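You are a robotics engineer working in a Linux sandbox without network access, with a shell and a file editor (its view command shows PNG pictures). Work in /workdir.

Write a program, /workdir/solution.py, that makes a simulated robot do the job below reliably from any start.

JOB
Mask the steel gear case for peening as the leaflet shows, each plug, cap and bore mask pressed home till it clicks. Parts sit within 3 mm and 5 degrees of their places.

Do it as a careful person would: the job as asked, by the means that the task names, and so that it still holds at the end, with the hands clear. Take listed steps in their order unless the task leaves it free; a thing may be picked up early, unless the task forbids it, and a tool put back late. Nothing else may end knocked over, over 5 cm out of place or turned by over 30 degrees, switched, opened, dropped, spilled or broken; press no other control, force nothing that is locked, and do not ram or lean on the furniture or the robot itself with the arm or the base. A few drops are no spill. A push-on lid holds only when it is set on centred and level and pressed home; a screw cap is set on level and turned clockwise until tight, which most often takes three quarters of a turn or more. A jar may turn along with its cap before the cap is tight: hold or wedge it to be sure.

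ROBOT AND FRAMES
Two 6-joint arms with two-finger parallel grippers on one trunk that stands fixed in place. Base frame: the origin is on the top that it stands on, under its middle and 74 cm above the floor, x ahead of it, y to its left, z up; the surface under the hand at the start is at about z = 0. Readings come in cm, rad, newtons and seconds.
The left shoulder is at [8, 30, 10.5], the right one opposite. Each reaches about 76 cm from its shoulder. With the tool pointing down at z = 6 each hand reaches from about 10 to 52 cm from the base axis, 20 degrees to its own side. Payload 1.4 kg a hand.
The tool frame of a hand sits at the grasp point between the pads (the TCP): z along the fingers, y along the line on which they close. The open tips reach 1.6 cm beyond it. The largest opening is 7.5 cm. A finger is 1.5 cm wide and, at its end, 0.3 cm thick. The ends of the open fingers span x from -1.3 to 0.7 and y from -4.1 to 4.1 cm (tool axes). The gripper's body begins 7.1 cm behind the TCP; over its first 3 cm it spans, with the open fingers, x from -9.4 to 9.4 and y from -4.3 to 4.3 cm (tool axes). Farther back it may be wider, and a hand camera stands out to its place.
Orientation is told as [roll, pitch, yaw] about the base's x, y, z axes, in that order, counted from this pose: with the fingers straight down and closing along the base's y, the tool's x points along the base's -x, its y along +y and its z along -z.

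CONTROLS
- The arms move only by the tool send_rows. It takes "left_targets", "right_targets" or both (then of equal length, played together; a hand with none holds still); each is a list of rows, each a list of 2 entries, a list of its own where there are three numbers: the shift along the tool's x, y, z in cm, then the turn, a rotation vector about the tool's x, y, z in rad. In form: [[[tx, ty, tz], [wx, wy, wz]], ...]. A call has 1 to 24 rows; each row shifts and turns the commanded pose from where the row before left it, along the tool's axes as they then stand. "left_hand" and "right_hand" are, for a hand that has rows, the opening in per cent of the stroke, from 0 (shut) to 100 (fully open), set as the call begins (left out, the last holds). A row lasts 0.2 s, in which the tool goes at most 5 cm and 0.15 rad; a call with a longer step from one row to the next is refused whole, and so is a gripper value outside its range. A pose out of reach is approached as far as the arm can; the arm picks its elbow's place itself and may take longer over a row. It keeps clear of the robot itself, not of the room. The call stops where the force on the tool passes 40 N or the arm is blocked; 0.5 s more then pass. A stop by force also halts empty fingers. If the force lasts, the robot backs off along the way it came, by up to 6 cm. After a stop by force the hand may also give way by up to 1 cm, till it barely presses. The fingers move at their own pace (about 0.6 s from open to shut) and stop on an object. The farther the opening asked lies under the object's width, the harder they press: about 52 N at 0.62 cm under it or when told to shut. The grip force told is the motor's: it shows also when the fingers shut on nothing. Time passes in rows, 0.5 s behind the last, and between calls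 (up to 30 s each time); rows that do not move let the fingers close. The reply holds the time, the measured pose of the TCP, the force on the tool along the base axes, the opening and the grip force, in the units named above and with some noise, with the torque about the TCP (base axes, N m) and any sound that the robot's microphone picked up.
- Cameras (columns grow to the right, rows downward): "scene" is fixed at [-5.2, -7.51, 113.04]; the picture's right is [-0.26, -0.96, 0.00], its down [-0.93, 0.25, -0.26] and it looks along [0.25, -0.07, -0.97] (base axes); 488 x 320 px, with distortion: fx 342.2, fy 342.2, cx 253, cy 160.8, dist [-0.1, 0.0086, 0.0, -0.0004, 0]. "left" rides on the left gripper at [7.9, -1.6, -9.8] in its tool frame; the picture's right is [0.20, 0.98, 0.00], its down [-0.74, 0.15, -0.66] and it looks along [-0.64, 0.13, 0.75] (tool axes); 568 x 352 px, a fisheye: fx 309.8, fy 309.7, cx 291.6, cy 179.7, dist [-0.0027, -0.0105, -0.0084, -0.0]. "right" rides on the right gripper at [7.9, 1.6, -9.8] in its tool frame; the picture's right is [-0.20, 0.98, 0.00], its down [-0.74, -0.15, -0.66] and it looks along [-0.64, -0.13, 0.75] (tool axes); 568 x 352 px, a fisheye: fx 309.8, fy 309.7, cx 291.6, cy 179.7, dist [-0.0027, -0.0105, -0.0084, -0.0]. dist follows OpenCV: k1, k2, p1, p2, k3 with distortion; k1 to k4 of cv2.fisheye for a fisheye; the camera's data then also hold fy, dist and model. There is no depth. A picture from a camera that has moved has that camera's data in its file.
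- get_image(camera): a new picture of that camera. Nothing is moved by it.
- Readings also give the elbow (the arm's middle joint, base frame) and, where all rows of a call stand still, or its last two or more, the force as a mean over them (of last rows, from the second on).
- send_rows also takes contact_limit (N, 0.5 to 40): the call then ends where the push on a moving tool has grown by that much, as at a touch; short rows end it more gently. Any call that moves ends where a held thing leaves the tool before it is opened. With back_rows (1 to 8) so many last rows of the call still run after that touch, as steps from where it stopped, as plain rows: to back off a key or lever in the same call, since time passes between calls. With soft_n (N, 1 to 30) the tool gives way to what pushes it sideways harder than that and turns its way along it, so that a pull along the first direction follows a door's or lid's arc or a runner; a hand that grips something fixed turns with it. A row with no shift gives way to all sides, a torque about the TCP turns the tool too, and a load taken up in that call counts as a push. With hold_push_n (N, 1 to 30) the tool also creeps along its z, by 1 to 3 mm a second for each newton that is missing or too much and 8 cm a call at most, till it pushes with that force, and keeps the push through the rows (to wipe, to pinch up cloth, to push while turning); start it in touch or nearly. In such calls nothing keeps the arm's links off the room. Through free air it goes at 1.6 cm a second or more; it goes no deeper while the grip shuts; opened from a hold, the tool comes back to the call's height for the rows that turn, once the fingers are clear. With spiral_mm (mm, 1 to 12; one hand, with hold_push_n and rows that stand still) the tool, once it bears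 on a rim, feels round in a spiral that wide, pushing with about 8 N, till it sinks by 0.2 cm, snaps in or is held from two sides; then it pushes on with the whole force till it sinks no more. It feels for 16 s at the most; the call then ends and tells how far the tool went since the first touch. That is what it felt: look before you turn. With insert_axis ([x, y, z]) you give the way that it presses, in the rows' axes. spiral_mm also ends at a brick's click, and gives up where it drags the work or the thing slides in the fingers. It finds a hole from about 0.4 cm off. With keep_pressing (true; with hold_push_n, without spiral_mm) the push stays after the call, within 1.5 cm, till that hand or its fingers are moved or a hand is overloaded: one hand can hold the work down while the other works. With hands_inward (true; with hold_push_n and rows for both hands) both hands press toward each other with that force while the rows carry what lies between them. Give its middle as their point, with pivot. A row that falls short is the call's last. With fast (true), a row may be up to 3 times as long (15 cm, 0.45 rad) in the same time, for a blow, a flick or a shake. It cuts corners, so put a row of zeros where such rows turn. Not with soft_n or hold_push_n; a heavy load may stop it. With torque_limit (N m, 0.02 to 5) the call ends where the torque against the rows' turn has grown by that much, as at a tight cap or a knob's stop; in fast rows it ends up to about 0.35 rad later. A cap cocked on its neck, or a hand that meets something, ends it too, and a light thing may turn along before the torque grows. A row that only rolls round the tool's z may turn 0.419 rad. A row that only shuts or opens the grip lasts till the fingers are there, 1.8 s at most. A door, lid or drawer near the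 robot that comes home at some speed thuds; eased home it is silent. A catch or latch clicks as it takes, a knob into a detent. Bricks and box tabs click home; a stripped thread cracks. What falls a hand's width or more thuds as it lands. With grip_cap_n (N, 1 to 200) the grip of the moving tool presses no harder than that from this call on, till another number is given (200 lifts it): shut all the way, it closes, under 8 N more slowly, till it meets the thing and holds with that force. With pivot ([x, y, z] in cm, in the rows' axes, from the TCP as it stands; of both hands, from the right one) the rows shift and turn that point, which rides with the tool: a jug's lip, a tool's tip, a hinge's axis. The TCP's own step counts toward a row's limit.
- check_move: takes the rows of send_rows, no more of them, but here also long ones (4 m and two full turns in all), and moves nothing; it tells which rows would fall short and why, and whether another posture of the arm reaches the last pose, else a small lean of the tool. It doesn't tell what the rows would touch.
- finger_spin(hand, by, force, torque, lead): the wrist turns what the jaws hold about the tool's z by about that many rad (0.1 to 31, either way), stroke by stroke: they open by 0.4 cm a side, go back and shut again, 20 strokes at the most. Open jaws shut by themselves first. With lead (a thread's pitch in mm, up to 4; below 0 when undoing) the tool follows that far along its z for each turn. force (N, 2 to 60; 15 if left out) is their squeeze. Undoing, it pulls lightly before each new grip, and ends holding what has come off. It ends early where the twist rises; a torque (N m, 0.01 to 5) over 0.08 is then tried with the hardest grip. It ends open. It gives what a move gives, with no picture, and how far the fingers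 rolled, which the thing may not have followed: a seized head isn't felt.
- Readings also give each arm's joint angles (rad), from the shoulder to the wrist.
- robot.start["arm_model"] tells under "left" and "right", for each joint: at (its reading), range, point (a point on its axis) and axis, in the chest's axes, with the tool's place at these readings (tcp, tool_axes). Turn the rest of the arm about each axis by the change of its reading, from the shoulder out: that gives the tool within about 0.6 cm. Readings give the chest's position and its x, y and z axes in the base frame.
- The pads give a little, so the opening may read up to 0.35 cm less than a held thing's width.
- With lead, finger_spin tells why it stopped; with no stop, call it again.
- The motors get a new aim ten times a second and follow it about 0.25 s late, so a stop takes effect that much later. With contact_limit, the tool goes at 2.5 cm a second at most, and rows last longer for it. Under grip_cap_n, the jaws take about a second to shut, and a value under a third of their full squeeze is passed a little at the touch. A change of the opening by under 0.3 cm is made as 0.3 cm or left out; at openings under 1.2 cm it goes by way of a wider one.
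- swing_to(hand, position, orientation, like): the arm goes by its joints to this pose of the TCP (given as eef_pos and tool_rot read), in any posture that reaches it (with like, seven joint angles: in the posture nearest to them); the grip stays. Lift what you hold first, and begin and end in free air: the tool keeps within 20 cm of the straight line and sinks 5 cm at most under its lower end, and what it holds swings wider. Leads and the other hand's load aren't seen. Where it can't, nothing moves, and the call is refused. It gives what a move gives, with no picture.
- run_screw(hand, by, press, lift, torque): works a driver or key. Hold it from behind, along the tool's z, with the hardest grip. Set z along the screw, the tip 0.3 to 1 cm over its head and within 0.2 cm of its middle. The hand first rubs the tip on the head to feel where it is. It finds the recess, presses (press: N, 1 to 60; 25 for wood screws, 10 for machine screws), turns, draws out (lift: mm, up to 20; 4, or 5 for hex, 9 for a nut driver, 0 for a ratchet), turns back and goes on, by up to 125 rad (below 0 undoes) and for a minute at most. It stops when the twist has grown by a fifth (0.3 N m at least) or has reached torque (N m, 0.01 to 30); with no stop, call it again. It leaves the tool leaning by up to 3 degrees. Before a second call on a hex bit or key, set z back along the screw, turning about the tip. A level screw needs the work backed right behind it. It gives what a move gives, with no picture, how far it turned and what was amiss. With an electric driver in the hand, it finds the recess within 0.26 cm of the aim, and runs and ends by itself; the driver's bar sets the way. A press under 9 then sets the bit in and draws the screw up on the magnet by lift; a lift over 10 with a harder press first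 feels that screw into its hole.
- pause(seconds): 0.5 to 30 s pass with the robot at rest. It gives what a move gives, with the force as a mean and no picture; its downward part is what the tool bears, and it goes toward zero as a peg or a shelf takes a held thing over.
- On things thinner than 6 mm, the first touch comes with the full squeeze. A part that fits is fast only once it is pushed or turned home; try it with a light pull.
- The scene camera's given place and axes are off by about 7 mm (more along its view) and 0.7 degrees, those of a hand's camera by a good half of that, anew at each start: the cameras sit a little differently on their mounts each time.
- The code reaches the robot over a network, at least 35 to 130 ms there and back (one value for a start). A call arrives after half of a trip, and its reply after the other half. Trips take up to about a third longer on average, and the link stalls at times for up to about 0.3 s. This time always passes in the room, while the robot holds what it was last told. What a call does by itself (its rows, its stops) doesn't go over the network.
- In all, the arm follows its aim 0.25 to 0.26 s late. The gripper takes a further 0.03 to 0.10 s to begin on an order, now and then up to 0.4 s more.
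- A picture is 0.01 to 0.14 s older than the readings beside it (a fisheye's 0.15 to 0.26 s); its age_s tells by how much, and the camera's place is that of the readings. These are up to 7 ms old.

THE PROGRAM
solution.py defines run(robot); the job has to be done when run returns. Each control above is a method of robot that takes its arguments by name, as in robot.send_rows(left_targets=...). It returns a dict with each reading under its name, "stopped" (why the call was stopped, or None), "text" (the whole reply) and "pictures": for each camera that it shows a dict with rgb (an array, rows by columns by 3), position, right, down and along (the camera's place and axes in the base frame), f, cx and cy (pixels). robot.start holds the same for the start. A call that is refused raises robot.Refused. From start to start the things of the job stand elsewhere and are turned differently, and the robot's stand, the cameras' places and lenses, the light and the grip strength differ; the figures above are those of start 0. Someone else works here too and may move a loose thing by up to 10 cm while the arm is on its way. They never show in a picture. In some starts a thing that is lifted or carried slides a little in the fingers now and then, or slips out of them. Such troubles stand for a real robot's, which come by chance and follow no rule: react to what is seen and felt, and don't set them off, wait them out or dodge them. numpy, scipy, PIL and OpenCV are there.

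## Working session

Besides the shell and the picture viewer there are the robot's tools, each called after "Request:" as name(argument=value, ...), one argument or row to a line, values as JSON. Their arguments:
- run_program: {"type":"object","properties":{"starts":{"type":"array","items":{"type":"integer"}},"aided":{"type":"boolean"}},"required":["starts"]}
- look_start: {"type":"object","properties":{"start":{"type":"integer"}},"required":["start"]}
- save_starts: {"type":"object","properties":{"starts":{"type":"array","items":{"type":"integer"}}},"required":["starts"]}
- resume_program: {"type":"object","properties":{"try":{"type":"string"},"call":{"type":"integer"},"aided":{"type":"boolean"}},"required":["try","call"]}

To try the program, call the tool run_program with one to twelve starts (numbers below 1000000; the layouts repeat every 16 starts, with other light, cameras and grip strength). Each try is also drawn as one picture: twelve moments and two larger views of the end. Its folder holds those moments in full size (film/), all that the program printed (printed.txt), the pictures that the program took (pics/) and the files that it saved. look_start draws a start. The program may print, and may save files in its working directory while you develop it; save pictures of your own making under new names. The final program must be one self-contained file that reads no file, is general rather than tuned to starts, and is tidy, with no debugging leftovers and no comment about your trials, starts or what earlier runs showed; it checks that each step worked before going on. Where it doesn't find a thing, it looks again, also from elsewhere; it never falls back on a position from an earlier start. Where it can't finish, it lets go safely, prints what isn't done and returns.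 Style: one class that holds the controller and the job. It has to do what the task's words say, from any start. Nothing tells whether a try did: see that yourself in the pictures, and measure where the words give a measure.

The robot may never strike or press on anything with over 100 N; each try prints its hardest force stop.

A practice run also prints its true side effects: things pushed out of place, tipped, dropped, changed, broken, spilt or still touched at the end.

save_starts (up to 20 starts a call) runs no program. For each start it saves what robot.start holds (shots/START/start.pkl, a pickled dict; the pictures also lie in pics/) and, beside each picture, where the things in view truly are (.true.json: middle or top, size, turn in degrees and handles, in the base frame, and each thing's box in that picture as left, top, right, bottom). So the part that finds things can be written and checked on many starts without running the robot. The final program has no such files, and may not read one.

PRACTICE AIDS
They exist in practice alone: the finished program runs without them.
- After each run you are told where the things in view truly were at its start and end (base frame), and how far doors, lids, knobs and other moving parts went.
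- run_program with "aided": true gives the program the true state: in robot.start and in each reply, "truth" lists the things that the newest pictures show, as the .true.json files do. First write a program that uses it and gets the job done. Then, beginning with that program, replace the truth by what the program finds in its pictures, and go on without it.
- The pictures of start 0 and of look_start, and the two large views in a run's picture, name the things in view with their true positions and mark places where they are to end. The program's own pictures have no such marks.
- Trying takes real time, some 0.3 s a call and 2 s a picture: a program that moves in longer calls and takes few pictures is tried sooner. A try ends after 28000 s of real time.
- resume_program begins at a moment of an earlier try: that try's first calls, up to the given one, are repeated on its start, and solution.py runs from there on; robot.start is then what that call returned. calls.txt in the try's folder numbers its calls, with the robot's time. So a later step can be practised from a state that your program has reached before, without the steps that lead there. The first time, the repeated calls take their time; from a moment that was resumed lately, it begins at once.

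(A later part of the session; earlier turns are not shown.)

```bash
cd /workdir && sed -n 285,640p src/e_job.py
```

```text
    def lookouts(self, hand):
        """A fresh set of poses high over the bench that this arm reaches."""
        low, high = np.array([[-1.7, -0.7, 1.0, -0.6, -0.7, -1.8], [1.7, 0.7, 2.7, 1.4, 0.7, 1.8]])
        tools = self.tool_at(hand, self.random.uniform(low, high, (9000, 6)))
        x, y, z = tools[:, :3, 3].T
        tools = tools[(tools[:, 2, 2] < -0.5) & (z > 9) & (z < 28) & (x > 12) & (y * SIDE[hand] > -10) & (abs(y) < 58)]
        return tools[self.clearance(self.heights(), tools, hand_points(STROKE)) > 4][:700]

    def aim_at(self, hand, point, distance, chance):
        """A pose from which the camera looks down on a point, clear of the fingers; None if there is none."""
        lens = self.lens[hand]
        lens.pose = self.mount(hand)
        sight = rays(lens, lens.centre * [1, 0.45])
        leans = turn(list(product((0, -0.3, 0.3), np.arange(-0.75, 0.76, 0.25), [0])))
        axes = (HEADINGS[:, None] @ DOWN @ leans).reshape(-1, 3, 3)
        tools = pose(point - axes @ (lens.pose[:3, 3] + distance * sight), axes)
        room = self.room(hand, tools)
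        fine = (room > 0.05) & (self.clearance(self.heights(), tools, hand_points(self.gap(hand))) > 2.5)
        score = (np.minimum(room, 0.3) - 2 * (axes @ sight)[:, 2] + chance * self.random.random(len(tools))
                 - 0.02 * np.abs(joints_for(SIDE[hand], tools)[:, 3:] - [1.0, 0, 0]).sum(1))
        return tools[np.where(fine, score, -np.inf).argmax()] if fine.any() else None

    # ------------------------------------------------------------ finding the case and the arms' errors

    def see_fingers(self, view):
        hand, slope = view.camera, {}

        def strength(spots, normals, reach):
            slope.setdefault(reach, slopes(view, min(2.0, 0.5 + 0.15 * reach)))
            return (sample(slope[reach], spots) * normals).sum(-1) / 0.8

        edges = finger_edges(view.readings[hand][1])
        seen = np.linalg.inv(self.mount(hand))
        stiffness = adjoint(seen).T @ np.diag(ERROR_SPREAD[10:] ** -2.0) @ adjoint(seen)
        fit = fit_edges(view, seen, lambda _: edges, strength, (22, 14, 8, 5, 3, 2, 2), stiffness)
        if fit and fit.share > 0.6 and fit.hits > getattr(self.finger_fits.get(hand), "hits", 0):
            spread = np.linalg.inv(fit.firmness + 0.2 * stiffness) + np.diag([0.03] * 3 + [0.003] * 3) ** 2
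            fit.weights = np.linalg.cholesky(np.linalg.inv(spread)).T
            self.finger_fits[hand] = fit
            self.reckon()

    def see_case(self, view, case=None):
        """Fits the case in a hand camera's picture; None if it is not about where it is thought to be."""
        covered = view.blocked.astype(np.uint8)
        for index in self.filled:
            silhouette(view, seat_place(self.case, index), PARTS[SEATS[index][0]].shape, covered)
        held = self.held[view.camera]
        if held is not None:
            silhouette(view, view.tool @ held.grip, PARTS[held.kind].shape, covered)
        covered = grown(covered, 3)
        edges, strength = case_edges(self.filled), case_strength(view, covered)
        seen = np.linalg.inv(view.pose) @ (self.case if case is None else case)
        stiffness = np.diag(np.array([2.0] * 3 + [0.1] * 3) ** -2)
        for search in (False, True):
            start = search_case(view, seen, self.filled, covered) if search else seen
            fit = fit_edges(view, start, lambda _: edges, strength, (7, 5, 4, 3, 2, 2), stiffness)
            if fit and fit.hits > 80 and fit.share > 0.55:
                return fit
        return None

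    def learn(self, view, fit):
        """Adds a sight of the case to those from which the arms' errors are reckoned."""
        spread = adjoint(fit.seen) @ np.linalg.inv(fit.firmness) @ adjoint(fit.seen).T
        spread += np.diag([0.05] * 3 + [0.0025] * 3) ** 2
        self.case_fits.append(SimpleNamespace(
            hand=view.camera, joints=view.readings[view.camera][0], camera=np.linalg.inv(fit.seen),
            weights=np.linalg.cholesky(np.linalg.inv(spread)).T))
        self.reckon()
        self.place_camera(view)

    def reckon(self):
        """Finds the joint errors, camera mounts and place of the case that best explain all sights so far."""
        start = np.eye(4) if self.case is None else self.case

        def case_at(values):
            return start @ pose([values[32], values[33], 0], turn(UP * values[34]))

        def misses(values):
            found = [values[32:] / [2.0, 2.0, 0.1]]
            for hand, errors in zip(SIDE, values[:32].reshape(2, 16)):
                found.append(errors / ERROR_SPREAD)
                mount, fingers = self.mount(hand, errors), self.finger_fits.get(hand)
                if fingers:
                    found.append(fingers.weights @ step_between(fingers.seen, np.linalg.inv(mount)))
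                fits = [fit for fit in self.case_fits if fit.hand == hand]
                if fits:
                    joints, cameras, weights = (np.array([getattr(fit, name) for fit in fits])
                                                for name in ("joints", "camera", "weights"))
                    steps = step_between(case_at(values) @ cameras, self.tool_at(hand, joints, errors) @ mount)
                    found.append((weights @ steps[..., None]).ravel())
            return np.concatenate(found)

        values = least_squares(misses, np.r_[self.errors["left"], self.errors["right"], 0, 0, 0], loss="soft_l1",
                               f_scale=2.0, x_scale=np.r_[ERROR_SPREAD, ERROR_SPREAD, 1, 1, 0.03], max_nfev=25).x
        self.errors = dict(zip(SIDE, values[:32].reshape(2, 16)))
        if self.case is not None:
            self.case = case_at(values)

    def case_views(self, hand):
        """Poses that show much of the case, each as unlike the ones before it as can be."""
        tools = self.lookouts(hand)
        shown, distance = self.shows(hand, tools, carry(self.case, case_edges()[0][::12]))
        slant = (tools @ self.mount(hand))[:, 2, 3] / distance.mean(1)
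        worth = shown.mean(1) * ramp(slant, 0.4, 0.7) * ramp(distance.mean(1), 55, 25)
        joints, novelty = joints_for(SIDE[hand], tools) * [1.5, 2, 2, 1.5, 1.5, 0.6], np.full(len(tools), 2.5)
        while True:
            best = (worth * novelty).argmax()
            novelty = np.minimum(novelty, np.linalg.norm(joints - joints[best], axis=1))
            yield tools[best]

    def find_case(self):
        for hand in SIDE:
            self.park(hand)
        view = self.look("scene")
        self.case = find_case_from_above(view, self.filled)[0]
        return view

    def calibrate(self):
        """Looks at the case from several poses of each arm; returns the pictures."""
        for hand in SIDE:
            self.set_gap(hand, STROKE)
        views = [self.find_case()]
        for hand in sorted(SIDE, key=lambda hand: -SIDE[hand] * self.case[1, 3]):
            good = 0
            for _, tool in zip(range(12), self.case_views(hand)):
                self.travel(hand, tool)
                views.append(self.look(hand))
                self.see_fingers(views[-1])
                view = self.place_camera(views[-1])
                cases = [self.case] + [self.case @ pose(axes=turn(UP * np.pi))] * (not self.case_fits)
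                fits = [(fit.hits, k, fit) for k, fit in enumerate(self.see_case(view, case) for case in cases) if fit]
                if fits:
                    self.case = cases[max(fits)[1]]
                    self.learn(view, max(fits)[2])
                    good += 1
                if good == 5:
                    break
            if good < 3 or hand not in self.finger_fits:
                raise RuntimeError(f"the {hand} camera could not make out the case and the fingers")
        return views

    # ------------------------------------------------------------ finding the parts

    def lose(self, kind, point):
        """Notes where a part was last known to be, so that it is looked for there."""
        self.parts.append(SimpleNamespace(kind=kind, spot=point * [1, 1, 0] + UP * 0.8, place=None, worth=0.5, fails=0))

    def forget(self, part):
        self.parts = [other for other in self.parts if other is not part]

    def loose_blobs(self, view, kind):
        """The patches of a kind's colour that are not on a seated part and lie on the bench."""
        found = []
        seats = [middle(seat_place(self.case, index), kind) for index in self.filled if SEATS[index][0] == kind]
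        for blob in blobs(view, kind):
            sight = rays(view, blob.centre)
            seated = any(np.linalg.norm(np.cross(seat - view.pose[:3, 3], sight)) < 1.0 for seat in seats)
            reach = min(np.hypot(blob.spot[0] - 6, blob.spot[1] - 30 * side) for side in SIDE.values())
            steel = kind == "white" and self.on_case(on_level(view, blob.centre, np.array([PLATE[2], 4])), 0.5).any()
            if not seated and not steel and reach < 64 and blob.spot[0] > 0 and sight[2] < -0.45:
                found.append(blob)
        return found

    def note_bench(self, view):
        if view.camera not in SIDE:
            return
        near = np.linalg.norm(GRID[..., :2] - view.pose[:2, 3], axis=-1) < 1.4 * view.pose[2, 3]
        clear = cv2.erode(((view.wood | view.coloured) & ~view.blocked).astype(np.float32), np.ones((3, 3)))
        for height in (0, 1.4):
            spots = project(view, GRID[near] + UP * height)
            self.bare[near] |= inside(view, spots) & (sample(clear, spots) > 0.5)

    def note_parts(self, view):
        for kind in ORDER:
            for blob in self.loose_blobs(view, kind):
                around = (grown(blob.mask, 9) > grown(blob.mask, 4)) & ~view.blocked
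                bench = (view.wood | (view.light < 0.38))[around].mean() if around.any() else 0
                worth = bench * np.exp(-np.log(blob.size) ** 2) * (1 if view.camera in SIDE else 0.4)
                if worth < 0.15 or self.tall[cells(blob.spot)] > 2.5:
                    continue
                known = [part for part in self.parts if part.kind == kind
                         and np.linalg.norm(part.spot - blob.spot) < 1.4 + PARTS[kind].radius]
                if not known:
                    self.parts.append(SimpleNamespace(kind=kind, spot=blob.spot, place=None, worth=worth, fails=0))
                elif worth > known[0].worth:
                    known[0].spot, known[0].worth = blob.spot, worth

    def sweep(self, views=()):
        """Looks the bench over with both hands' cameras, till all within reach has been seen."""
        points = GRID[::8, ::8].reshape(-1, 3)
        reach = np.min([np.hypot(points[:, 0] - 6, points[:, 1] - 30 * side) for side in SIDE.values()], 0)
        wanted = (reach > 8) & (reach < 60) & (points[:, 0] > 4) & (points[:, 0] < 58) & (abs(points[:, 1] + 15) < 65)
        points, views = points[wanted], [self.place_camera(view) for view in views]

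        def covers(hand, tools):
            shown, distance = self.shows(hand, tools, points)
            return shown & (distance < 48) & ((tools @ self.mount(hand))[:, 2, 3, None] > 0.62 * distance)

        unseen = np.ones(len(points))
        for view in views:
            self.note_bench(view)
            if view.camera in SIDE:
                unseen *= 1 - 0.8 * covers(view.camera, view.tool[None])[0]
        self.map_bench()
        for hand in SIDE:
            self.set_gap(hand, STROKE)
            tools = self.lookouts(hand)
            cover = covers(hand, tools)
            for _ in range(5):
                gain = cover @ (unseen * (points[:, 1] * SIDE[hand] > -6))
                if gain.max() < 20:
                    break
                self.travel(hand, tools[gain.argmax()])
                views.append(self.look(hand))
                self.note_bench(views[-1])
                unseen *= 1 - 0.9 * cover[gain.argmax()]
        self.map_bench()
        for view in views:
            self.note_parts(view)

    def floors_near(self, spot):
        """The heights of the surfaces on which a part that shows here may rest."""
        around = spot + np.vstack([ring(12) * radius for radius in (0.5, 1.5, 2.5)])
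        if self.on_case(around, 0).any():
            return (0.0, PLATE[2], BOSS_TOP + 0.1)
        return (0.0, 1.6) if self.low[cells(around)].any() else (0.0,)

    def make_out(self, view, part):
        """Finds the pose of a loose part in a close picture; False if nothing like it shows near its place."""
        kind, fits = part.kind, []
        if part.place is not None:
            fit = track_part(view, kind, part.place, (0.4, 0.15, 0.15), 12)
            if fit and fit.share > 0.8:
                fits.append((fit.share, fit))
        near = sorted(self.loose_blobs(view, kind), key=lambda blob: np.linalg.norm(blob.spot - part.spot))
        if not fits and near and np.linalg.norm(near[0].spot - part.spot) < 12:
            for guess in resting_guesses(view, kind, near[0], self.floors_near(near[0].spot))[:4]:
                fit = track_part(view, kind, guess.place, (0.4, 0.15, 0.12), 6)
                if fit and fit.share > 0.5 and guess.match > 0.4:
                    fits.append((fit.share + guess.match - 0.08 * guess.odd, fit))
        if not fits:
            return False
        part.place = max(fits, key=lambda fit: fit[0])[1].place
        if PARTS[kind].is_cap:
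            end, facing, tone = cap_mouth(view, kind, part.place)
            if facing > 0.25 and (tone < 0.7) == bool(end):
                part.place = flipped(part.place, kind)
        part.spot, part.worth = middle(part.place, kind), 1.0
        self.parts = [other for other in self.parts if other is part or other.kind != kind
                      or np.linalg.norm(other.spot - part.spot) > 1.4 + PARTS[kind].radius]
        return True

    def examine(self, part):
        """Takes a close look at a part, with the hand that will likely pick it up."""
        reach = {hand: np.hypot(part.spot[0] - 6, part.spot[1] - 30 * side) for hand, side in SIDE.items()}
        fitters = self.fitters(part.kind)
        pickers = fitters if PARTS[part.kind].lying is None else [OTHER[hand] for hand in fitters]
        hands = sorted(SIDE, key=lambda hand: reach[hand] - 100 * (hand in pickers and reach[hand] < 46))
        looks = 0
        for hand, distance in product(hands, (19, 24, 30)):
            tool = self.aim_at(hand, part.spot, distance, 0.5 * (looks + part.fails))
            if tool is None:
                continue
            self.travel(hand, tool)
            view = self.look(hand)
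            self.note_bench(view)
            if self.make_out(view, part):
                return self.map_bench()
            looks += 1
            if looks > (part.worth > 0.45):
                break
        self.forget(part)
        raise RuntimeError(f"no {NAMES[part.kind]} where one seemed to be")

    def next_part(self, kind):
        """The part to take next; if none is known, the bench is searched again."""
        def known():
            return [part for part in self.parts if part.kind == kind]

        if not known():
            for hand in SIDE:
                self.park(hand)
            self.note_parts(self.look("scene"))
        if not known():
            self.sweep()
        if not known():
            raise RuntimeError(f"no {NAMES[kind]} in sight")
        return max(known(), key=lambda part: part.worth + (part.place is not None) - 0.7 * part.fails)

    # ------------------------------------------------------------ handling a part

    def open_seats(self, kind):
        return [index for index, seat in enumerate(SEATS) if seat[0] == kind and index not in self.filled]

    def seat_poses(self, hand, kind, grip):
        """For each open seat and heading: the seat, the tool's pose with the part home, and the joints' room."""
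        seats = np.repeat(self.open_seats(kind), len(HEADINGS))
        tools = np.vstack([seat_place(self.case, index) @ pose(axes=HEADINGS) @ np.linalg.inv(grip)
                           for index in self.open_seats(kind)])
        above = shifted(tools, UP * (way_in(kind) + STANDOFF))
        return seats, tools, np.minimum(self.room(hand, tools), self.room(hand, above))

    def fitters(self, kind):
        """The hands that reach an open seat of this kind; those that do so with ease, if there are any."""
        room = {hand: self.seat_poses(hand, kind, head_hold(kind, PARTS[kind].take))[2].max() for hand in SIDE}
        return [hand for hand in SIDE if room[hand] >= min(0.15, max(room.values()))]

    def useful(self, hand, use, fitters):
        return (use == "fit" and hand in fitters) or (use == "pass" and OTHER[hand] in fitters)

    def plan_pick(self, part):
        fitters, ways = self.fitters(part.kind), grips(part.kind, part.place)
        for careful in (True, False):
            heights, best = self.heights(part, careful), None
            heights -= np.clip(heights[cells(part.spot)] - underside(part.place, part.kind), 0, 0.6)
            for hand, way in product(SIDE, ways):
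                if not len(way.tools):
                    continue
                room = np.minimum(self.room(hand, way.tools), self.room(hand, backed(way.tools, STANDOFF)))
                points = hand_points(way.gap)
                space = np.min([self.clearance(heights, backed(way.tools, by), points) for by in (0, 1.5)], 0)
                change = np.linalg.norm(step_between(self.tool(hand), backed(way.tools, STANDOFF))
                                        / ([3.0] * 3 + [0.5] * 3), axis=1)
                score = (2 * np.minimum(room, 0.2) - way.cost - 0.1 * np.minimum(change, 1.5)
                         + self.useful(hand, way.use, fitters) * (1.0 if part.fails < 2 else -0.2)
                         + 0.2 * min(part.fails, 3) * self.random.random(len(room)))
                score[(room < 0.04) | (space < 0)] = -np.inf
                if score.max() > (-np.inf if best is None else best.score):
                    use = way.use if self.useful(hand, way.use, fitters) else "move"
                    best = SimpleNamespace(score=score.max(), hand=hand, tool=way.tools[score.argmax()],
                                           gap=way.gap, use=use)
            if best:
                return best
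        raise RuntimeError(f"no way to take a {NAMES[part.kind]}")

    def pick(self, part):
        """Lifts a part, after a last look from just above it; returns the plan that it was taken by."""
        plan = self.plan_pick(part)
        for _ in range(4):
            hand, above = plan.hand, backed(plan.tool, STANDOFF)
            self.set_gap(hand, plan.gap)
            self.travel(hand, above)
            if not self.make_out(self.look(hand), part):
                raise RuntimeError(f"lost sight of a {NAMES[part.kind]}")
            plan = self.plan_pick(part)
            change = step_between(above, backed(plan.tool, STANDOFF))
            if plan.hand == hand and np.linalg.norm(change[:3]) < 1.6 and np.linalg.norm(change[3:]) < 0.35:
                break
        else:
            raise RuntimeError(f"a {NAMES[part.kind]} shows differently in each picture")
        place, part.place = part.place, None
        self.set_gap(hand, plan.gap)
        self.glide(hand, backed(plan.tool, 1.6))
        stopped = self.glide(hand, plan.tool, contact_limit=15)
        if stopped and step_between(self.tool(hand), plan.tool)[2] > 0.35:
            raise RuntimeError(f"the fingers met something beside a {NAMES[part.kind]}")
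```

```bash
cd /workdir && cat src/c_vision.py
```

```text
# ---------------------------------------------------------------- pictures

def make_view(picture):
    axes = Rotation.from_matrix(np.array([picture[name] for name in ("right", "down", "along")], float).T)
    return SimpleNamespace(rgb=np.asarray(picture["rgb"]), told=pose(picture["position"], axes.as_matrix()),
                           focal=np.array([picture["f"], picture.get("fy", picture["f"])], float),
                           centre=np.array([picture["cx"], picture["cy"]], float),
                           dist=np.array(picture.get("dist", np.zeros(5)), float),
                           fisheye=picture.get("model") == "fisheye")


def lens_gain(view, square):
    k = view.dist
    if view.fisheye:
        return 1 + square * (k[0] + square * (k[1] + square * (k[2] + square * k[3])))
    return 1 + square * (k[0] + square * (k[1] + square * k[4]))


def pixels(view, points):
    """Where points, given in the camera's frame, show in its picture."""
    off = np.hypot(points[..., 0], points[..., 1]) + 1e-9
    if view.fisheye:
        spread = np.minimum(np.arctan2(off, points[..., 2]), 1.25)
    else:
        spread = np.minimum(off / np.maximum(points[..., 2], 1e-3), 1.5)
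    return points[..., :2] * (spread * lens_gain(view, spread ** 2) / off)[..., None] * view.focal + view.centre


def project(view, points):
    return pixels(view, (np.asarray(points, float) - view.pose[:3, 3]) @ view.pose[:3, :3])


def rays(view, spots):
    """The directions, in the base frame, in which these pixels look."""
    flat = (np.asarray(spots, float) - view.centre) / view.focal
    seen = np.linalg.norm(flat, axis=-1, keepdims=True) + 1e-9
    spread = seen
    for _ in range(8):
        spread = np.minimum(seen / lens_gain(view, spread ** 2), 1.3)
    angle = spread if view.fisheye else np.arctan(spread)
    return np.concatenate([flat / seen * np.sin(angle), np.cos(angle)], -1) @ view.pose[:3, :3].T


def on_level(view, spots, height):
    """Where the rays of these pixels meet a level plane."""
    way = rays(view, spots)
    return view.pose[:3, 3] + way * ((height - view.pose[2, 3]) / np.minimum(way[..., 2], -1e-3))[..., None]


def inside(view, spots, border=0):
    size = np.array(view.rgb.shape[1::-1])
    return ((spots >= border) & (spots <= size - 1 - border)).all(-1)


def sample(image, spots):
    if image.ndim == 3:
        return np.stack([sample(image[..., channel], spots) for channel in range(image.shape[2])], -1)
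    return map_coordinates(image, [spots[..., 1], spots[..., 0]], output=np.float32, order=1, mode="nearest")


def fill_hull(mask, spots, value=1):
    hull = cv2.convexHull(np.round(np.clip(spots, -2000, 2000) * 8).astype(np.int32))
    cv2.fillConvexPoly(mask, hull, value, shift=3)


def grown(mask, by):
    return cv2.dilate(mask.astype(np.uint8), cv2.getStructuringElement(cv2.MORPH_ELLIPSE, (2 * by + 1,) * 2))


def slopes(view, blur):
    grey = cv2.GaussianBlur(np.sqrt(view.rgb.mean(2, dtype=np.float32) + 5), (0, 0), blur)
    return np.dstack([cv2.Sobel(grey, cv2.CV_32F, 1, 0), cv2.Sobel(grey, cv2.CV_32F, 0, 1)]) / 8


def edge_pixels(view, seen, points, ways):
    """Pixels and unit normals of a thing's edge points, for its pose in the camera's frame."""
    spots = pixels(view, carry(seen, points))
    along = unit(pixels(view, carry(seen, points + 0.01 * ways)) - spots)
    return spots, np.stack([along[:, 1], -along[:, 0]], -1)


def edge_match(slope, spots, normals, cap):
    """How much better the picture's edges run along the expected ones than across them, for each point."""
    column = np.clip(np.round(spots[..., 0]).astype(int), 0, slope.shape[1] - 1)
    row = np.clip(np.round(spots[..., 1]).astype(int), 0, slope.shape[0] - 1)
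    right, down = slope[row, column, 0], slope[row, column, 1]
    return (np.minimum(np.abs(right * normals[:, 0] + down * normals[:, 1]), cap)
            - np.minimum(np.abs(right * normals[:, 1] - down * normals[:, 0]), cap))


def fit_edges(view, seen, edges, strength, reaches, stiffness, expected=None):
    """Moves a thing's pose in the camera's frame till its edges lie on those of the picture.

    edges(pose) gives its edge points and their ways, strength(spots, normals, reach) how much of an edge
    shows at pixels along each normal (1 is a clear one). Stiffness holds the pose near the expected one.
    """
    expected = seen if expected is None else expected
    nudges = nudge(np.eye(6) * 1e-4)
    for reach in reaches:
        points, ways = edges(seen)
        spots, normals = edge_pixels(view, seen, points, ways)
        keep = inside(view, spots, 4)
        points, spots, normals = points[keep], spots[keep], normals[keep]
        if len(points) < 8:
            return None
        offsets = np.arange(-reach, reach + 0.01, 0.5)
        shown = strength(spots[:, None] + normals[:, None] * offsets[:, None], normals[:, None], reach)
        best = (shown * (1 - 0.3 * (offsets / reach) ** 2)).argmax(1)
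        middle, rows = np.clip(best, 1, len(offsets) - 2), np.arange(len(best))
        before, peak, after = (shown[rows, middle + k] for k in (-1, 0, 1))
        off = offsets[middle] + np.clip(0.25 * (before - after) / np.minimum(before - 2 * peak + after, -1e-6),
                                        -0.5, 0.5)
        trust = np.where((best == middle) & (peak > 0.2), np.minimum(peak, 1), 0)
        goal = spots + normals * off[:, None]
        for _ in range(4):
            spots = pixels(view, carry(seen, points))
            miss = ((goal - spots) * normals).sum(1)
            rates = ((pixels(view, carry(seen @ nudges, points)) - spots) * normals).sum(-1).T / 1e-4
            weight = trust / (1 + (miss / (0.25 * reach)) ** 2) / (0.4 * reach) ** 2
            firmness, pull = rates.T @ (rates * weight[:, None]), rates.T @ (miss * weight)
            step = np.linalg.solve(firmness + stiffness, pull + stiffness @ step_between(seen, expected))
            seen = seen @ nudge(step)
    hits = (trust > 0) & (np.abs(miss) < 0.9)
    return SimpleNamespace(seen=seen, firmness=firmness, pull=pull - firmness @ step, hits=int(hits.sum()),
                           share=hits.sum() / max(1, (shown.max(1) >= 0).sum()))


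def outline(view, seen, shape, squash=1.0):
    """The points that make the silhouette of a round part, which a grip may have squashed along its y."""
    circle, hulls = ring(36) * [1, squash, 1], []
    for piece in shape:
        corners = np.vstack([circle * radius + UP * height for height, radius in piece])
        spots = pixels(view, carry(seen, corners))
        order = cv2.convexHull(spots.astype(np.float32), returnPoints=False).ravel()
        hulls.append((corners[order], spots[order]))
    points, ways = [], []
    for corners, spots in hulls:
        corners, spots = np.vstack([corners, corners[:1]]), np.vstack([spots, spots[:1]])
        run = np.r_[0, np.cumsum(np.linalg.norm(np.diff(spots, axis=0), axis=1))]
        marks = np.linspace(0, run[-1], int(np.clip(run[-1] / 2, 8, 110)), endpoint=False)
        piece = np.clip(np.searchsorted(run, marks, side="right") - 1, 0, len(run) - 2)
        way = corners[piece + 1] - corners[piece]
        here = corners[piece] + way * ((marks - run[piece]) / (np.diff(run)[piece] + 1e-9))[:, None]
        at, free = pixels(view, carry(seen, here)), np.ones(len(here), bool)
        for others, hull in hulls:
            if len(others) != len(corners) - 1 or not np.array_equal(others, corners[:-1]):
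                side = unit(np.roll(hull, -1, 0) - hull)
                free &= (((at[:, None] - hull) * side[:, ::-1] * [1, -1]).sum(-1)).max(1) > 1.0
        points.append(here[free])
        ways.append(unit(way[free]))
    return np.vstack(points), np.vstack(ways)


def silhouette(view, place, shape, mask, corner=(0, 0), upper=np.inf):
    """Draws a part into a mask, or only so many cm of it from its top down."""
    for piece in shape:
        corners = carry(place, np.vstack([ring(16) * radius + UP * height for height, radius in piece]))
        fill_hull(mask, project(view, corners[corners[:, 2] > corners[:, 2].max() - upper]) - corner)
    return mask


def ramp(values, zero, one):
    return np.clip((values - zero) / (one - zero), 0, 1)


def near_mean(image, weights):
    """For each pixel, the weighted mean of the nearest pixels that have any weight."""
    total, weight = (sum(share * cv2.GaussianBlur(values[::4, ::4].astype(np.float32), (0, 0), blur)
                         for share, blur in ((1, 3), (0.02, 14))) for values in (image * weights, weights))
    return cv2.resize((total + 1.2e-4) / (weight + 2e-4), image.shape[::-1])


def add_colours(view):
    """Says for each pixel how much it looks like each kind of part, with the bench's wood as the measure."""
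    rgb = cv2.GaussianBlur(view.rgb.astype(np.float32), (0, 0), 0.6) + 1
    hue, depth, light = np.moveaxis(cv2.cvtColor(rgb[::4, ::4] / 256, cv2.COLOR_RGB2HSV), -1, 0)
    wooden = (hue > 22) & (hue < 42) & (depth > 0.3) & (depth < 0.68) & (light > 0.3) & (light < 0.98)
    view.tones = rgb.copy()
    if wooden.sum() > 2000:
        wood = np.median(rgb[::4, ::4][wooden] / rgb[::4, ::4, 1][wooden][:, None], 0)
        rgb *= (np.array([1.26, 1.0, 0.71]) / wood).astype(np.float32)
    hue, depth, light = np.moveaxis(cv2.cvtColor(rgb / 256, cv2.COLOR_RGB2HSV), -1, 0)
    hue = (hue + 60) % 360 - 60
    lit, redness = ramp(light, 0.06, 0.13), rgb[..., 0] / rgb[..., 1]
    view.wood = (redness < 1.48) & (hue > 21) & (hue < 50) & (depth > 0.26) & (depth < 0.72) & (light > 0.2)
    wood_light, wood_depth = (near_mean(image, view.wood * ramp(light, 0.3, 0.6)) for image in (light, depth))
    white = ramp(light / wood_light, 0.7, 0.9) * ramp(depth / wood_depth, 0.7, 0.5)
    view.light = light
    view.like = {
        "red": ramp(hue, 19, 14) * ramp(hue, -40, -20) * ramp(depth, 0.45, 0.62) * lit,
        "orange": ramp(hue, 12, 17) * ramp(redness, 1.42, 1.58) * ramp(depth, 0.45, 0.55) * lit,
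        "yellow": ramp(hue, 33, 38) * ramp(hue, 70, 60) * ramp(depth, 0.52, 0.7) * lit,
        "green": ramp(hue, 75, 100) * ramp(hue, 180, 160) * ramp(depth, 0.2, 0.38) * lit,
        "blue": ramp(hue, 190, 205) * ramp(hue, 260, 240) * ramp(depth, 0.25, 0.45) * ramp(light, 0.05, 0.12),
        "white": cv2.morphologyEx(white, cv2.MORPH_OPEN, np.ones((3, 3))),
    }
    view.coloured = sum(view.like[kind] for kind in ORDER if kind != "white") > 0.5


def hidden_by_fingers(view, points):
    """Whether a finger stands between the camera and these points."""
    trail = points[:, None] + unit(view.pose[:3, 3] - points)[:, None] * np.arange(0.1, 9, 0.14)[:, None]
    hidden = np.zeros(len(points), bool)
    for tool, gap in view.hands:
        if np.linalg.norm(points.mean(0) - tool[:3, 3]) < 12:
            hidden |= in_fingers(carry(np.linalg.inv(tool), trail), gap, 0.05).any(1)
    return hidden


def part_strength(view, kind):
    """Edge strength for a part: a change of colour, with the part's own colour on the inner side only."""
    def strength(spots, normals, reach):
        outer, inner = (sample(view.tones, spots + by * normals) for by in (0.5, -0.5))
        change = np.linalg.norm((outer - inner) / (inner.mean(1, keepdims=True) + 12), axis=-1)
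        if kind == "white":
            return change / 0.1
        inner, outer = (sample(view.like[kind], spots + by * normals) for by in (-2, 2.5))
        return change / 0.12 * ramp(inner, 0.1, 0.4) * ramp(outer, 0.95, 0.6)

    return strength


def track_part(view, kind, place, spread, span, squash=1.0):
    """Fits a part whose pose is roughly known. Spread: the doubt in cm across and along the view and in rad."""
    part, strength = PARTS[kind], part_strength(view, kind)
    from_base = np.linalg.inv(view.pose)

    def edges(seen):
        points, ways = outline(view, seen, part.shape, squash)
        shown = ~hidden_by_fingers(view, carry(view.pose @ seen, points))
        return points[shown], ways[shown]

    seen = expected = from_base @ place
    sight = unit(middle(seen, kind))
    points, ways = edges(seen)
    if len(points) < 8 or not inside(view, pixels(view, middle(seen, kind)), 5):
        return None
    if span:
        spots, normals = edge_pixels(view, seen, points[::2], ways[::2])
        shifts = np.array(list(product(np.linspace(-span, span, 2 * int(span / 1.4) + 1), repeat=2)))
        score = np.minimum(strength(spots[:, None] + shifts, normals[:, None], 2), 1.5).mean(0)
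        shift = shifts[(score * (1 - 0.2 * (shifts ** 2).sum(1) / span ** 2)).argmax()]
        way = rays(view, pixels(view, middle(seen, kind)) + shift) @ view.pose[:3, :3]
        seen = shifted(seen, (way - sight) * np.linalg.norm(middle(seen, kind)))
    to_middle = adjoint(pose(-UP * part.length / 2))
    sight = sight @ seen[:3, :3]
    stiffness = np.diag([spread[0] ** -2] * 3 + [spread[2] ** -2] * 2 + [1e4])
    stiffness[:3, :3] += np.outer(sight, sight) * (spread[1] ** -2 - spread[0] ** -2)
    fit = fit_edges(view, seen, edges, strength, (4, 3, 2, 2), to_middle.T @ stiffness @ to_middle, expected)
    if fit:
        fit.place = view.pose @ fit.seen
    return fit


def blobs(view, kind):
    """The patches of a kind's colour that are large enough for it: each one's place on the bench, and its pixels."""
    part = PARTS[kind]
    count, labels, boxes, centres = cv2.connectedComponentsWithStats(
        ((view.like[kind] > 0.5) & ~view.blocked).astype(np.uint8))
    spots = on_level(view, centres, 1.6 if kind == "white" else min(part.radius, 1.2))
    sizes = boxes[:, 4] * ((spots - view.pose[:3, 3]) ** 2).sum(1) / view.focal.prod()
    usual = np.pi * part.radius ** 2 if part.lying is None else part.length * 2 * part.head * 0.85
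    return [SimpleNamespace(spot=spots[k], centre=centres[k], mask=labels == k, size=sizes[k] / usual)
            for k in range(1, count) if boxes[k, 4] >= 5 and 0.25 < sizes[k] / usual < 3]


def resting_guesses(view, kind, blob, floors):
    """Poses in which a part may rest where the patch shows, the best match first."""
    part = PARTS[kind]
    tilts = [0] if part.lying is None else [part.lying, 0.85, np.pi - 0.85, np.pi] + [0] * part.is_cap
    reach = int(2.5 * np.sqrt(blob.mask.sum())) + 8
    corner = np.maximum(np.round(blob.centre).astype(int) - reach, 0)
    window = np.s_[corner[1]:corner[1] + 2 * reach, corner[0]:corner[0] + 2 * reach]
    shown, free = blob.mask[window], ~view.blocked[window]
    lit, guesses = 0.6 if kind == "white" else np.inf, []
    for floor, tilt in product(floors, tilts):
        best = []
        for heading in np.radians(np.arange(0, 360 if 0 < tilt < np.pi else 1, 12)):
            place = pose(axes=turn(UP * heading) @ turn([0, tilt, 0]))
            height = floor - underside(place, kind) + middle(place, kind)[2]
            place, centre = shifted(place, -middle(place, kind)), blob.centre
            for _ in range(3):
                moved = shifted(place, on_level(view, centre, height))
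                drawn = (silhouette(view, moved, part.shape, np.zeros(shown.shape, np.uint8), corner, lit) > 0) & free
                if drawn.any():
                    centre = centre + blob.centre - corner - np.argwhere(drawn).mean(0)[::-1]
            best.append(((drawn & shown).sum() / (drawn | shown).sum(), moved))
        usual = tilt == part.lying or (tilt == 0 and kind != "blue")
        guesses += [SimpleNamespace(match=match, place=place, odd=(not usual) + 0.5 * (floor > 0))
                    for match, place in sorted(best, key=lambda guess: -guess[0])[:1]]
    return sorted(guesses, key=lambda guess: 0.04 * guess.odd - guess.match)


def flipped(place, kind):
    return place @ pose(UP * PARTS[kind].length, DOWN)


def cap_mouth(view, kind, place):
    """Which end of a cap faces the camera (0 or 1), how squarely, and how dark its middle is against its rim."""
    part = PARTS[kind]
    facing = unit(view.pose[:3, 3] - middle(place, kind)) @ place[:3, 2]
    end = int(facing > 0)
    centre, rim = (sample(view.light, project(view, carry(place, ring(12) * radius + UP * end * part.length)))
                   for radius in (0.18, part.head - 0.17))
    return end, abs(facing), np.median(centre) / (np.percentile(rim, 65) + 1e-3)


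def case_strength(view, covered):
    by_blur = {}

    def strength(spots, normals, reach):
        if reach not in by_blur:
            by_blur[reach] = slopes(view, 0.4 + 0.16 * reach)
        across = np.abs((sample(by_blur[reach], spots) * normals).sum(-1)) / 0.6
        return np.where(sample(covered, spots[:, spots.shape[1] // 2])[:, None] > 0.5, -1, across)

    return strength


def search_case(view, seen, filled, covered):
    """The case's pose in a hand camera's frame, when the camera's own pose is off by centimetres."""
    points, ways = (array[::2] for array in case_edges(filled))
    slope = slopes(view, 2.0) * (1 - covered[..., None])
    shifts = np.array(list(product(range(-48, 49, 3), repeat=2)))
    best = (-np.inf,)
    for rise, yaw in product((-1.6, -0.8, 0, 0.8, 1.6), (-0.05, 0, 0.05)):
        tried = seen @ pose(UP * rise, turn(UP * yaw))
        spots, normals = edge_pixels(view, tried, points, ways)
        keep = inside(view, spots)
        score = edge_match(slope, spots[keep] + shifts[:, None], normals[keep], 0.3).sum(1)
        if keep.any() and score.max() > best[0]:
            best = (score.max(), tried, spots[keep], shifts[score.argmax()])
    if len(best) == 1:
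        return seen
    _, tried, spots, shift = best
    before, after = (rays(view, at) @ view.pose[:3, :3] for at in (spots, spots + shift))
    return pose(axes=Rotation.align_vectors(after, before)[0].as_matrix()) @ tried


def find_case_from_above(view, filled):
    """The best place for the case in the scene picture, and how much it stands out from any other place."""
    cell, half = 0.3, 56
    xs, ys = np.arange(-5, 72, cell), np.arange(-80, 62, cell)
    spots = project(view, np.stack(np.meshgrid(xs, ys, [BOSS_TOP], indexing="ij"), -1)[:, :, 0])
    above = SimpleNamespace(rgb=sample(view.rgb.astype(np.float32), spots))
    slope = slopes(above, 0.9) * inside(view, spots)[..., None]
    steep = np.linalg.norm(slope, axis=-1) + 1e-6
    doubled = (slope[..., 1] + 1j * slope[..., 0]) ** 2 / steep ** 2 * np.minimum(steep, 0.5)
    points, ways = case_edges(filled)
    yaws, scores = np.radians(np.arange(0, 360, 2.5)), []
    for yaw in yaws:
        row, column = (np.round(points @ turn(UP * yaw).T / cell).astype(int)[:, :2] + half).T
        pattern = np.zeros((2 * half + 1,) * 2, complex)
        pattern[row, column] = -((ways[:, 0] + 1j * ways[:, 1]) * np.exp(1j * yaw)) ** 2 / len(points)
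        scores.append(sum(cv2.filter2D(side(doubled).astype(np.float32), -1, side(pattern).astype(np.float32),
                                       borderType=cv2.BORDER_CONSTANT) for side in (np.real, np.imag)))
    scores = np.array(scores)
    yaw, row, column = np.unravel_index(scores.argmax(), scores.shape)
    elsewhere = np.hypot(xs[:, None] - xs[row], ys - ys[column]) > 6
    return pose([xs[row], ys[column], 0], turn(UP * yaws[yaw])), scores.max() / scores.max(0)[elsewhere].max()
```

```bash
cd /workdir && cat src/d_plan.py; cat dev_tail.py; cat x3.py; cat build.sh
```

```text
# ---------------------------------------------------------------- ways to hold a part

# A part's head is held at this angle to the fingers: the push then runs through the wrist, and the foot shows.
SLANT = 0.22
CELL = 0.25
GRID = np.stack(np.meshgrid(np.arange(-8, 74, CELL), np.arange(-92, 70, CELL), [0.0], indexing="ij"), -1)[:, :, 0]
HEADINGS = turn(np.radians(np.arange(0, 360, 10))[:, None] * UP)


def cells(points):
    index = np.round((points[..., :2] - GRID[0, 0, :2]) / CELL).astype(int)
    return np.clip(index[..., 0], 0, GRID.shape[0] - 1), np.clip(index[..., 1], 0, GRID.shape[1] - 1)


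def raise_disc(heights, centre, radius, top):
    (first_x, last_x), (first_y, last_y) = cells(np.array([centre - radius, centre + radius]))
    window = np.s_[first_x:last_x + 1, first_y:last_y + 1]
    within = np.linalg.norm(GRID[window][..., :2] - centre[:2], axis=-1) <= radius
    heights[window] = np.maximum(heights[window], top * within)


def backed(tools, by):
    return tools @ pose(-UP * by)


def head_hold(kind, take):
    """A part's pose in the tool's frame when its head is held and its foot points ahead."""
    return pose([MIDDLE, 0, TIP], turn([0, SLANT, 0])) @ pose(UP * (PARTS[kind].length - take), DOWN)


def way_in(kind):
    """How far a part goes into or onto its seat."""
    return BOSSES[kind][2] - BOSS_TOP if PARTS[kind].is_cap else 1.0


def centred(grip, kind):
    """A part's pose in the tool's frame once the pads have squared it between them, if they hold it by its sides."""
    if abs(grip[1, 2]) > 0.5:
        return grip
    axes = axes_from(grip[:3, 2] * [1, 0, 1], np.cross([0, 1, 0], grip[:3, 2]))
    return pose(middle(grip, kind) * [1, 0, 1] - axes[:, 2] * PARTS[kind].length / 2, axes)


def resting_like(place, kind):
    """The pose, on the bench at the origin, in which to set down a part that is now held in this one."""
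    axis, part = place[:3, 2], PARTS[kind]
    if part.lying is None or (part.is_cap and axis[2] > 0.9):
        tilt = 0
    elif abs(axis[2]) > 0.6:
        tilt = 0.7 if axis[2] > 0 else np.pi - 0.85
    else:
        tilt = part.lying
    wanted = unit(axis * [1, 1, 0] + [1e-6, 0, 0]) * np.sin(tilt) + UP * np.cos(tilt)
    across = np.cross(axis, wanted)
    result = pose(axes=turn(unit(across) * np.arctan2(np.linalg.norm(across), axis @ wanted)) @ place[:3, :3])
    return shifted(result, -middle(result, kind) * [1, 1, 0] - UP * underside(result, kind))


def grips(kind, place):
    """Ways to take a part that rests in this pose, each with the tool's pose, the opening, its use and its cost.

    The use is "fit" where the part can go straight to its seat, "pass" where the other hand can take
    its head, and "move" where it can only be put down elsewhere.
    """
    part, axis, found = PARTS[kind], place[:3, 2], []
    floor = underside(place, kind) + 0.12

    def add(use, axes, anchor, tool_x, depth, width, cost):
        for spare in (0.9, 0.45):
            tools = pose(anchor - axes @ [tool_x, 0, TIP - depth], axes)
            tips = list(product((FINGER[-1, 1], EDGE), np.array([-1, 1]) * ((width + spare) / 2 + 0.27), [TIP]))
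            back = np.maximum(floor - carry(tools, tips)[..., 2].min(-1), 0) / -axes[:, 2, 2]
            keep = depth - back > 0.28
            found.append(SimpleNamespace(tools=backed(tools, back[:, None])[keep], gap=width + spare, use=use,
                                         cost=(cost + 0.15 * (spare < 0.9))[keep]))

    if abs(axis[2]) > 0.9:
        top = along(place, part.length * (axis[2] > 0))
        width = 2 * part.head + 0.4 if axis[2] > 0 else 2 * part.radius
        down = -UP if abs(axis[2]) > 0.985 else -axis * np.sign(axis[2])
        for slant in SLANT + np.array([0, -0.15, 0.15, -0.3, 0.35, -0.55, -0.8]):
            use = "fit" if axis[2] > 0 and abs(slant - SLANT) < 0.32 else "move"
            add(use, axes_from(down, HEADINGS[:, 0]) @ turn([0, -slant, 0]), top + 0.6 * down, 0.0,
                part.take - 0.6 + 0.4 * part.is_cap, width, np.full(len(HEADINGS), abs(slant - SLANT)))
        return found
    level = unit(axis * [1, 1, 0])
    leans, cants = np.array(list(product(np.arange(-0.75, 0.76, 0.125), (0, -0.1, 0.1, -0.2, 0.2)))).T
    leaning = turn(cants[:, None] * [1, 0, 0]) @ turn(leans[:, None] * [0, 1, 0])
    cost = 0.2 * np.abs(leans) + 0.6 * np.abs(cants)
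    axes = axes_from(-UP, level) @ leaning
    ahead = np.arcsin(axes[:, :, 2] @ axis)
    clear = (ahead > -0.12) & (ahead < 0.8)
    add("pass", axes[clear], along(place, part.give), EDGE, 0.75, 2 * part.radius, cost[clear])
    for sign in (1, -1):
        add("move", axes_from(-UP, sign * level) @ leaning, along(place, part.length / 2 if part.is_cap else 2.2),
            0.0, 0.75, 2 * part.radius, cost)
        add("move", axes_from(-UP, sign * np.cross(UP, level)) @ leaning, middle(place, kind),
            0.0, 0.75, part.length + 0.3, cost + 0.25)
    return found


def taker_poses(place, giver, kind, take):
    """The two poses in which a hand holds a part's head with its fingers across those of the giver."""
    across = giver[..., :3, 1]
    crossed = np.stack([axes_from(place[..., :3, 2], sign * across) for sign in (1, -1)])
    return pose(place[..., :3, 3], crossed) @ np.linalg.inv(head_hold(kind, take))


def blocked_by_hand(view, tool, gap):
    """The pixels of a hand camera's picture that its own gripper fills."""
    mask = np.zeros(view.rgb.shape[:2], np.uint8)
    for finger in finger_points(gap):
        for piece in (finger[:, 2] > -1.3, finger[:, 2] < -1.1):
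            fill_hull(mask, project(view, carry(tool, finger[piece])))
    fill_hull(mask, project(view, carry(tool, list(product((-9.4, 1.5), (-5.5, 0, 5.5), (-5.2, -7.1))))))
    return mask




# ======== development tail
import pickle as _pk, time as _tm, traceback as _tb
np.set_printoptions(precision=2, suppress=True, linewidth=170)
_LOG = []
_NOTES = open("notes.txt", "w")
def note(*a): print(*a, file=_NOTES, flush=True)
class Recorder:
    def __init__(s, robot): s.r = robot; s.start = robot.start; s.Refused = robot.Refused; _LOG.append(("start", {}, robot.start)); s.n = 0
    def __getattr__(s, name):
        def f(**k):
            s.n += 1
            try: r = getattr(s.r, name)(**k)
            except s.Refused as e: _LOG.append((name, k, str(e))); note("   refused", name, e); raise
            _LOG.append((name, k, r))
            extra = [l for l in r["text"].split("\n") if l and not l.startswith(("left_", "right_", "left joints", "right joints", "chest", "clock", "stops so far"))] if name != "get_image" else []
            if r.get("stopped") or extra: note("   reply", s.n, name, r.get("stopped"), extra)
            return r
        return f
_track = track_part
_VIEWS = []
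def track_part(view, kind, place, spread, span):
    f = _track(view, kind, place, spread, span)
    note("   track", view.n, kind, None if not f else f"share {f.share:.2f} hits {f.hits} moved {(middle(f.place,kind)-middle(place,kind))} turn {np.degrees(np.arccos(min(1,f.place[:3,2]@place[:3,2]))):.0f} mid {middle(f.place,kind)} tilt {np.degrees(np.arccos(f.place[2,2])):.0f}" + (f" mouth {np.round(cap_mouth(view,kind,f.place),2)}" if PARTS[kind].is_cap else ""))
    _VIEWS.append((view.n, kind, view.pose, place, f and f.place, f and f.share, view.hands, spread, span))
    return f
class Dev(Masker):
    def look(s, camera):
        v = super().look(camera); v.n = s.robot.n; return v
    def see_case(s, view, case=None):
        f = super().see_case(view, case)
        note("   case", view.n, view.camera, None if not f else f"share {f.share:.2f} hits {f.hits} off {step_between(s.case, view.pose @ f.seen) * [1,1,1,57,57,57]}")
        return f
    def plan_pick(s, part):
        p = super().plan_pick(part); note("   plan", p.hand, p.use, round(p.gap, 2), "z", p.tool[:3, 2], "score %.2f" % p.score); return p
    def settle(s, hand, goal, point, within, tries=3):
        n = s.robot.n; super().settle(hand, goal, point, within, tries)
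        note("   settle", s.robot.n - n, (carry(s.tool(hand), [point]) - carry(goal, [point]))[0] @ goal[:3, :3])
    def shut(s, hand, kind, place):
        try: super().shut(hand, kind, place)
        finally: note("   shut", hand, s.gap(hand), s.now[hand + "_gripper_force"])
    def see_held(s, view, hand):
        super().see_held(view, hand); g = s.held[hand].grip; note("   held foot", g[:3, 3], "axis", g[:3, 2])
    def see_mouth(s, hand, seat, learn=False):
        m = super().see_mouth(hand, seat, learn); T = s.tool(hand); y = unit(T[:3, 1] * [1, 1, 0]); A = np.array([np.cross(UP, y), y, UP]); s.A = A
        note("   mouth", s.robot.n, "foot-mouth", A @ (s.foot(hand)[0] - m[:3, 3]), "way %.3f" % s.off_aim(hand, m[:3, 3])[1], "tilt", np.degrees(A @ ((T @ s.held[hand].grip)[:3, 2] - m[:3, 2]))[:2]); s.mouth = m; return m
    def trim(s, hand, point):
        n = s.robot.n; w = s.off_aim(hand, point)[1]; super().trim(hand, point); note("   trim", s.robot.n - n, "%.3f -> %.3f" % (w, s.off_aim(hand, point)[1]))
    def lower(s, hand, by):
        super().lower(hand, by); note("   lower %.2f" % by, "foot-mouth", s.A @ (s.foot(hand)[0] - s.mouth[:3, 3]), "F", s.now[hand + "_ft_force"])
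    def press(s, hand, axis):
        n = s.robot.n; r = super().press(hand, axis)
        note("   pressed", r, "calls", s.robot.n - n, s.held[hand] and s.A @ (s.foot(hand)[0] - s.mouth[:3, 3]), "F", s.now.get(hand + "_mean force"), s.now[hand + "_ft_force"], s.gap(hand)); return r
    def sweep(s, views=()):
        super().sweep(views)
        for h in SIDE: note("errors", h, np.degrees(s.errors[h][:10]), s.errors[h][10:13], np.degrees(s.errors[h][13:]))
        note("case", s.case[:3, 3], [(p.kind, p.spot[:2].round(0).tolist(), round(float(p.worth), 2)) for p in sorted(s.parts, key=lambda p: p.kind)])
        cv2.imwrite("map.png", np.clip(s.heights()[::-1, ::-1] * 20, 0, 255).astype(np.uint8))
def _wrap(name):
    base = getattr(Dev, name)
    def f(s, *a, **k):
        note(f"[{s.robot.n} t={s.now['clock']:.0f} real={_tm.time()-_T0:.0f}]", name, *[(x.kind, x.spot) if hasattr(x, "spot") else x for x in a if isinstance(x, (str, int, np.integer)) or hasattr(x, "spot")])
        try: return base(s, *a, **k)
        except RuntimeError as e:
            if name in ("advance", "calibrate"): note("!!", e)
            raise
    setattr(Dev, name, f)
for _n in ("calibrate", "sweep", "advance", "examine", "pick", "put_down", "pass_on", "fit", "dip", "let_go"): _wrap(_n)
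_T0 = _tm.time()
#EXTRA
def run(robot):
    m = Dev(Recorder(robot))
    try: m.run()
    except KeyboardInterrupt: pass
    except Exception: note(_tb.format_exc()); print(_tb.format_exc()[-1200:])
    finally:
        note("end", m.now["clock"], _tm.time() - _T0)
        _pk.dump((_LOG, _VIEWS, {k: v for k, v in m.__dict__.items() if k not in ("robot", "meetings", "now")}), open("log.pkl", "wb"))
_press = Dev.press
def press(s, hand, axis):
    s.look(hand); r = _press(s, hand, axis); s.look(hand); return r
Dev.press = press
_lower = Dev.lower
def lower(s, hand, by):
    if by < 0: s.look(hand)
    _lower(s, hand, by)
Dev.lower = lower
_shut = Dev.shut; _done = set()
def shut(s, hand, kind, place):
    _shut(s, hand, kind, place)
    key = (kind, s.held[OTHER[hand]] is None)
    if key not in _done and PROBE and key[1]:
        _done.add(key); out = []
        for f in (6, 25, 200, 12): s.squeeze(hand, f); s.call("pause", seconds=0.5); out.append((f, s.gap(hand), s.now[hand + "_gripper_force"]))
        note("   squash", kind, out)
Dev.shut = shut
PROBE = True
def work(s):
    s.sweep(s.calibrate())
    for kind in ORDER:
        n = len(s.open_seats(kind)); bad = 0
        for _ in range(6):
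            if len(s.open_seats(kind)) < n or bad > 2: break
            try: s.advance(kind)
            except RuntimeError as t: bad += 1; s.let_go()
Dev.work = work
#!/bin/bash
# build.sh final | dev [extra.py]
cd /workdir
cat src/a_geom.py src/b_things.py src/c_vision.py src/d_plan.py src/e_job.py > core.py
if [ "$1" = final ]; then cp core.py solution.py; else
python3 - "$2" <<'P'
import sys
t=open('dev_tail.py').read()
if sys.argv[1]: t=t.replace('#EXTRA',open(sys.argv[1]).read())
open('solution.py','w').write(open('core.py').read()+t)
P
fi
python3 -m pyflakes core.py 2>/dev/null; python3 -c "import core"
```

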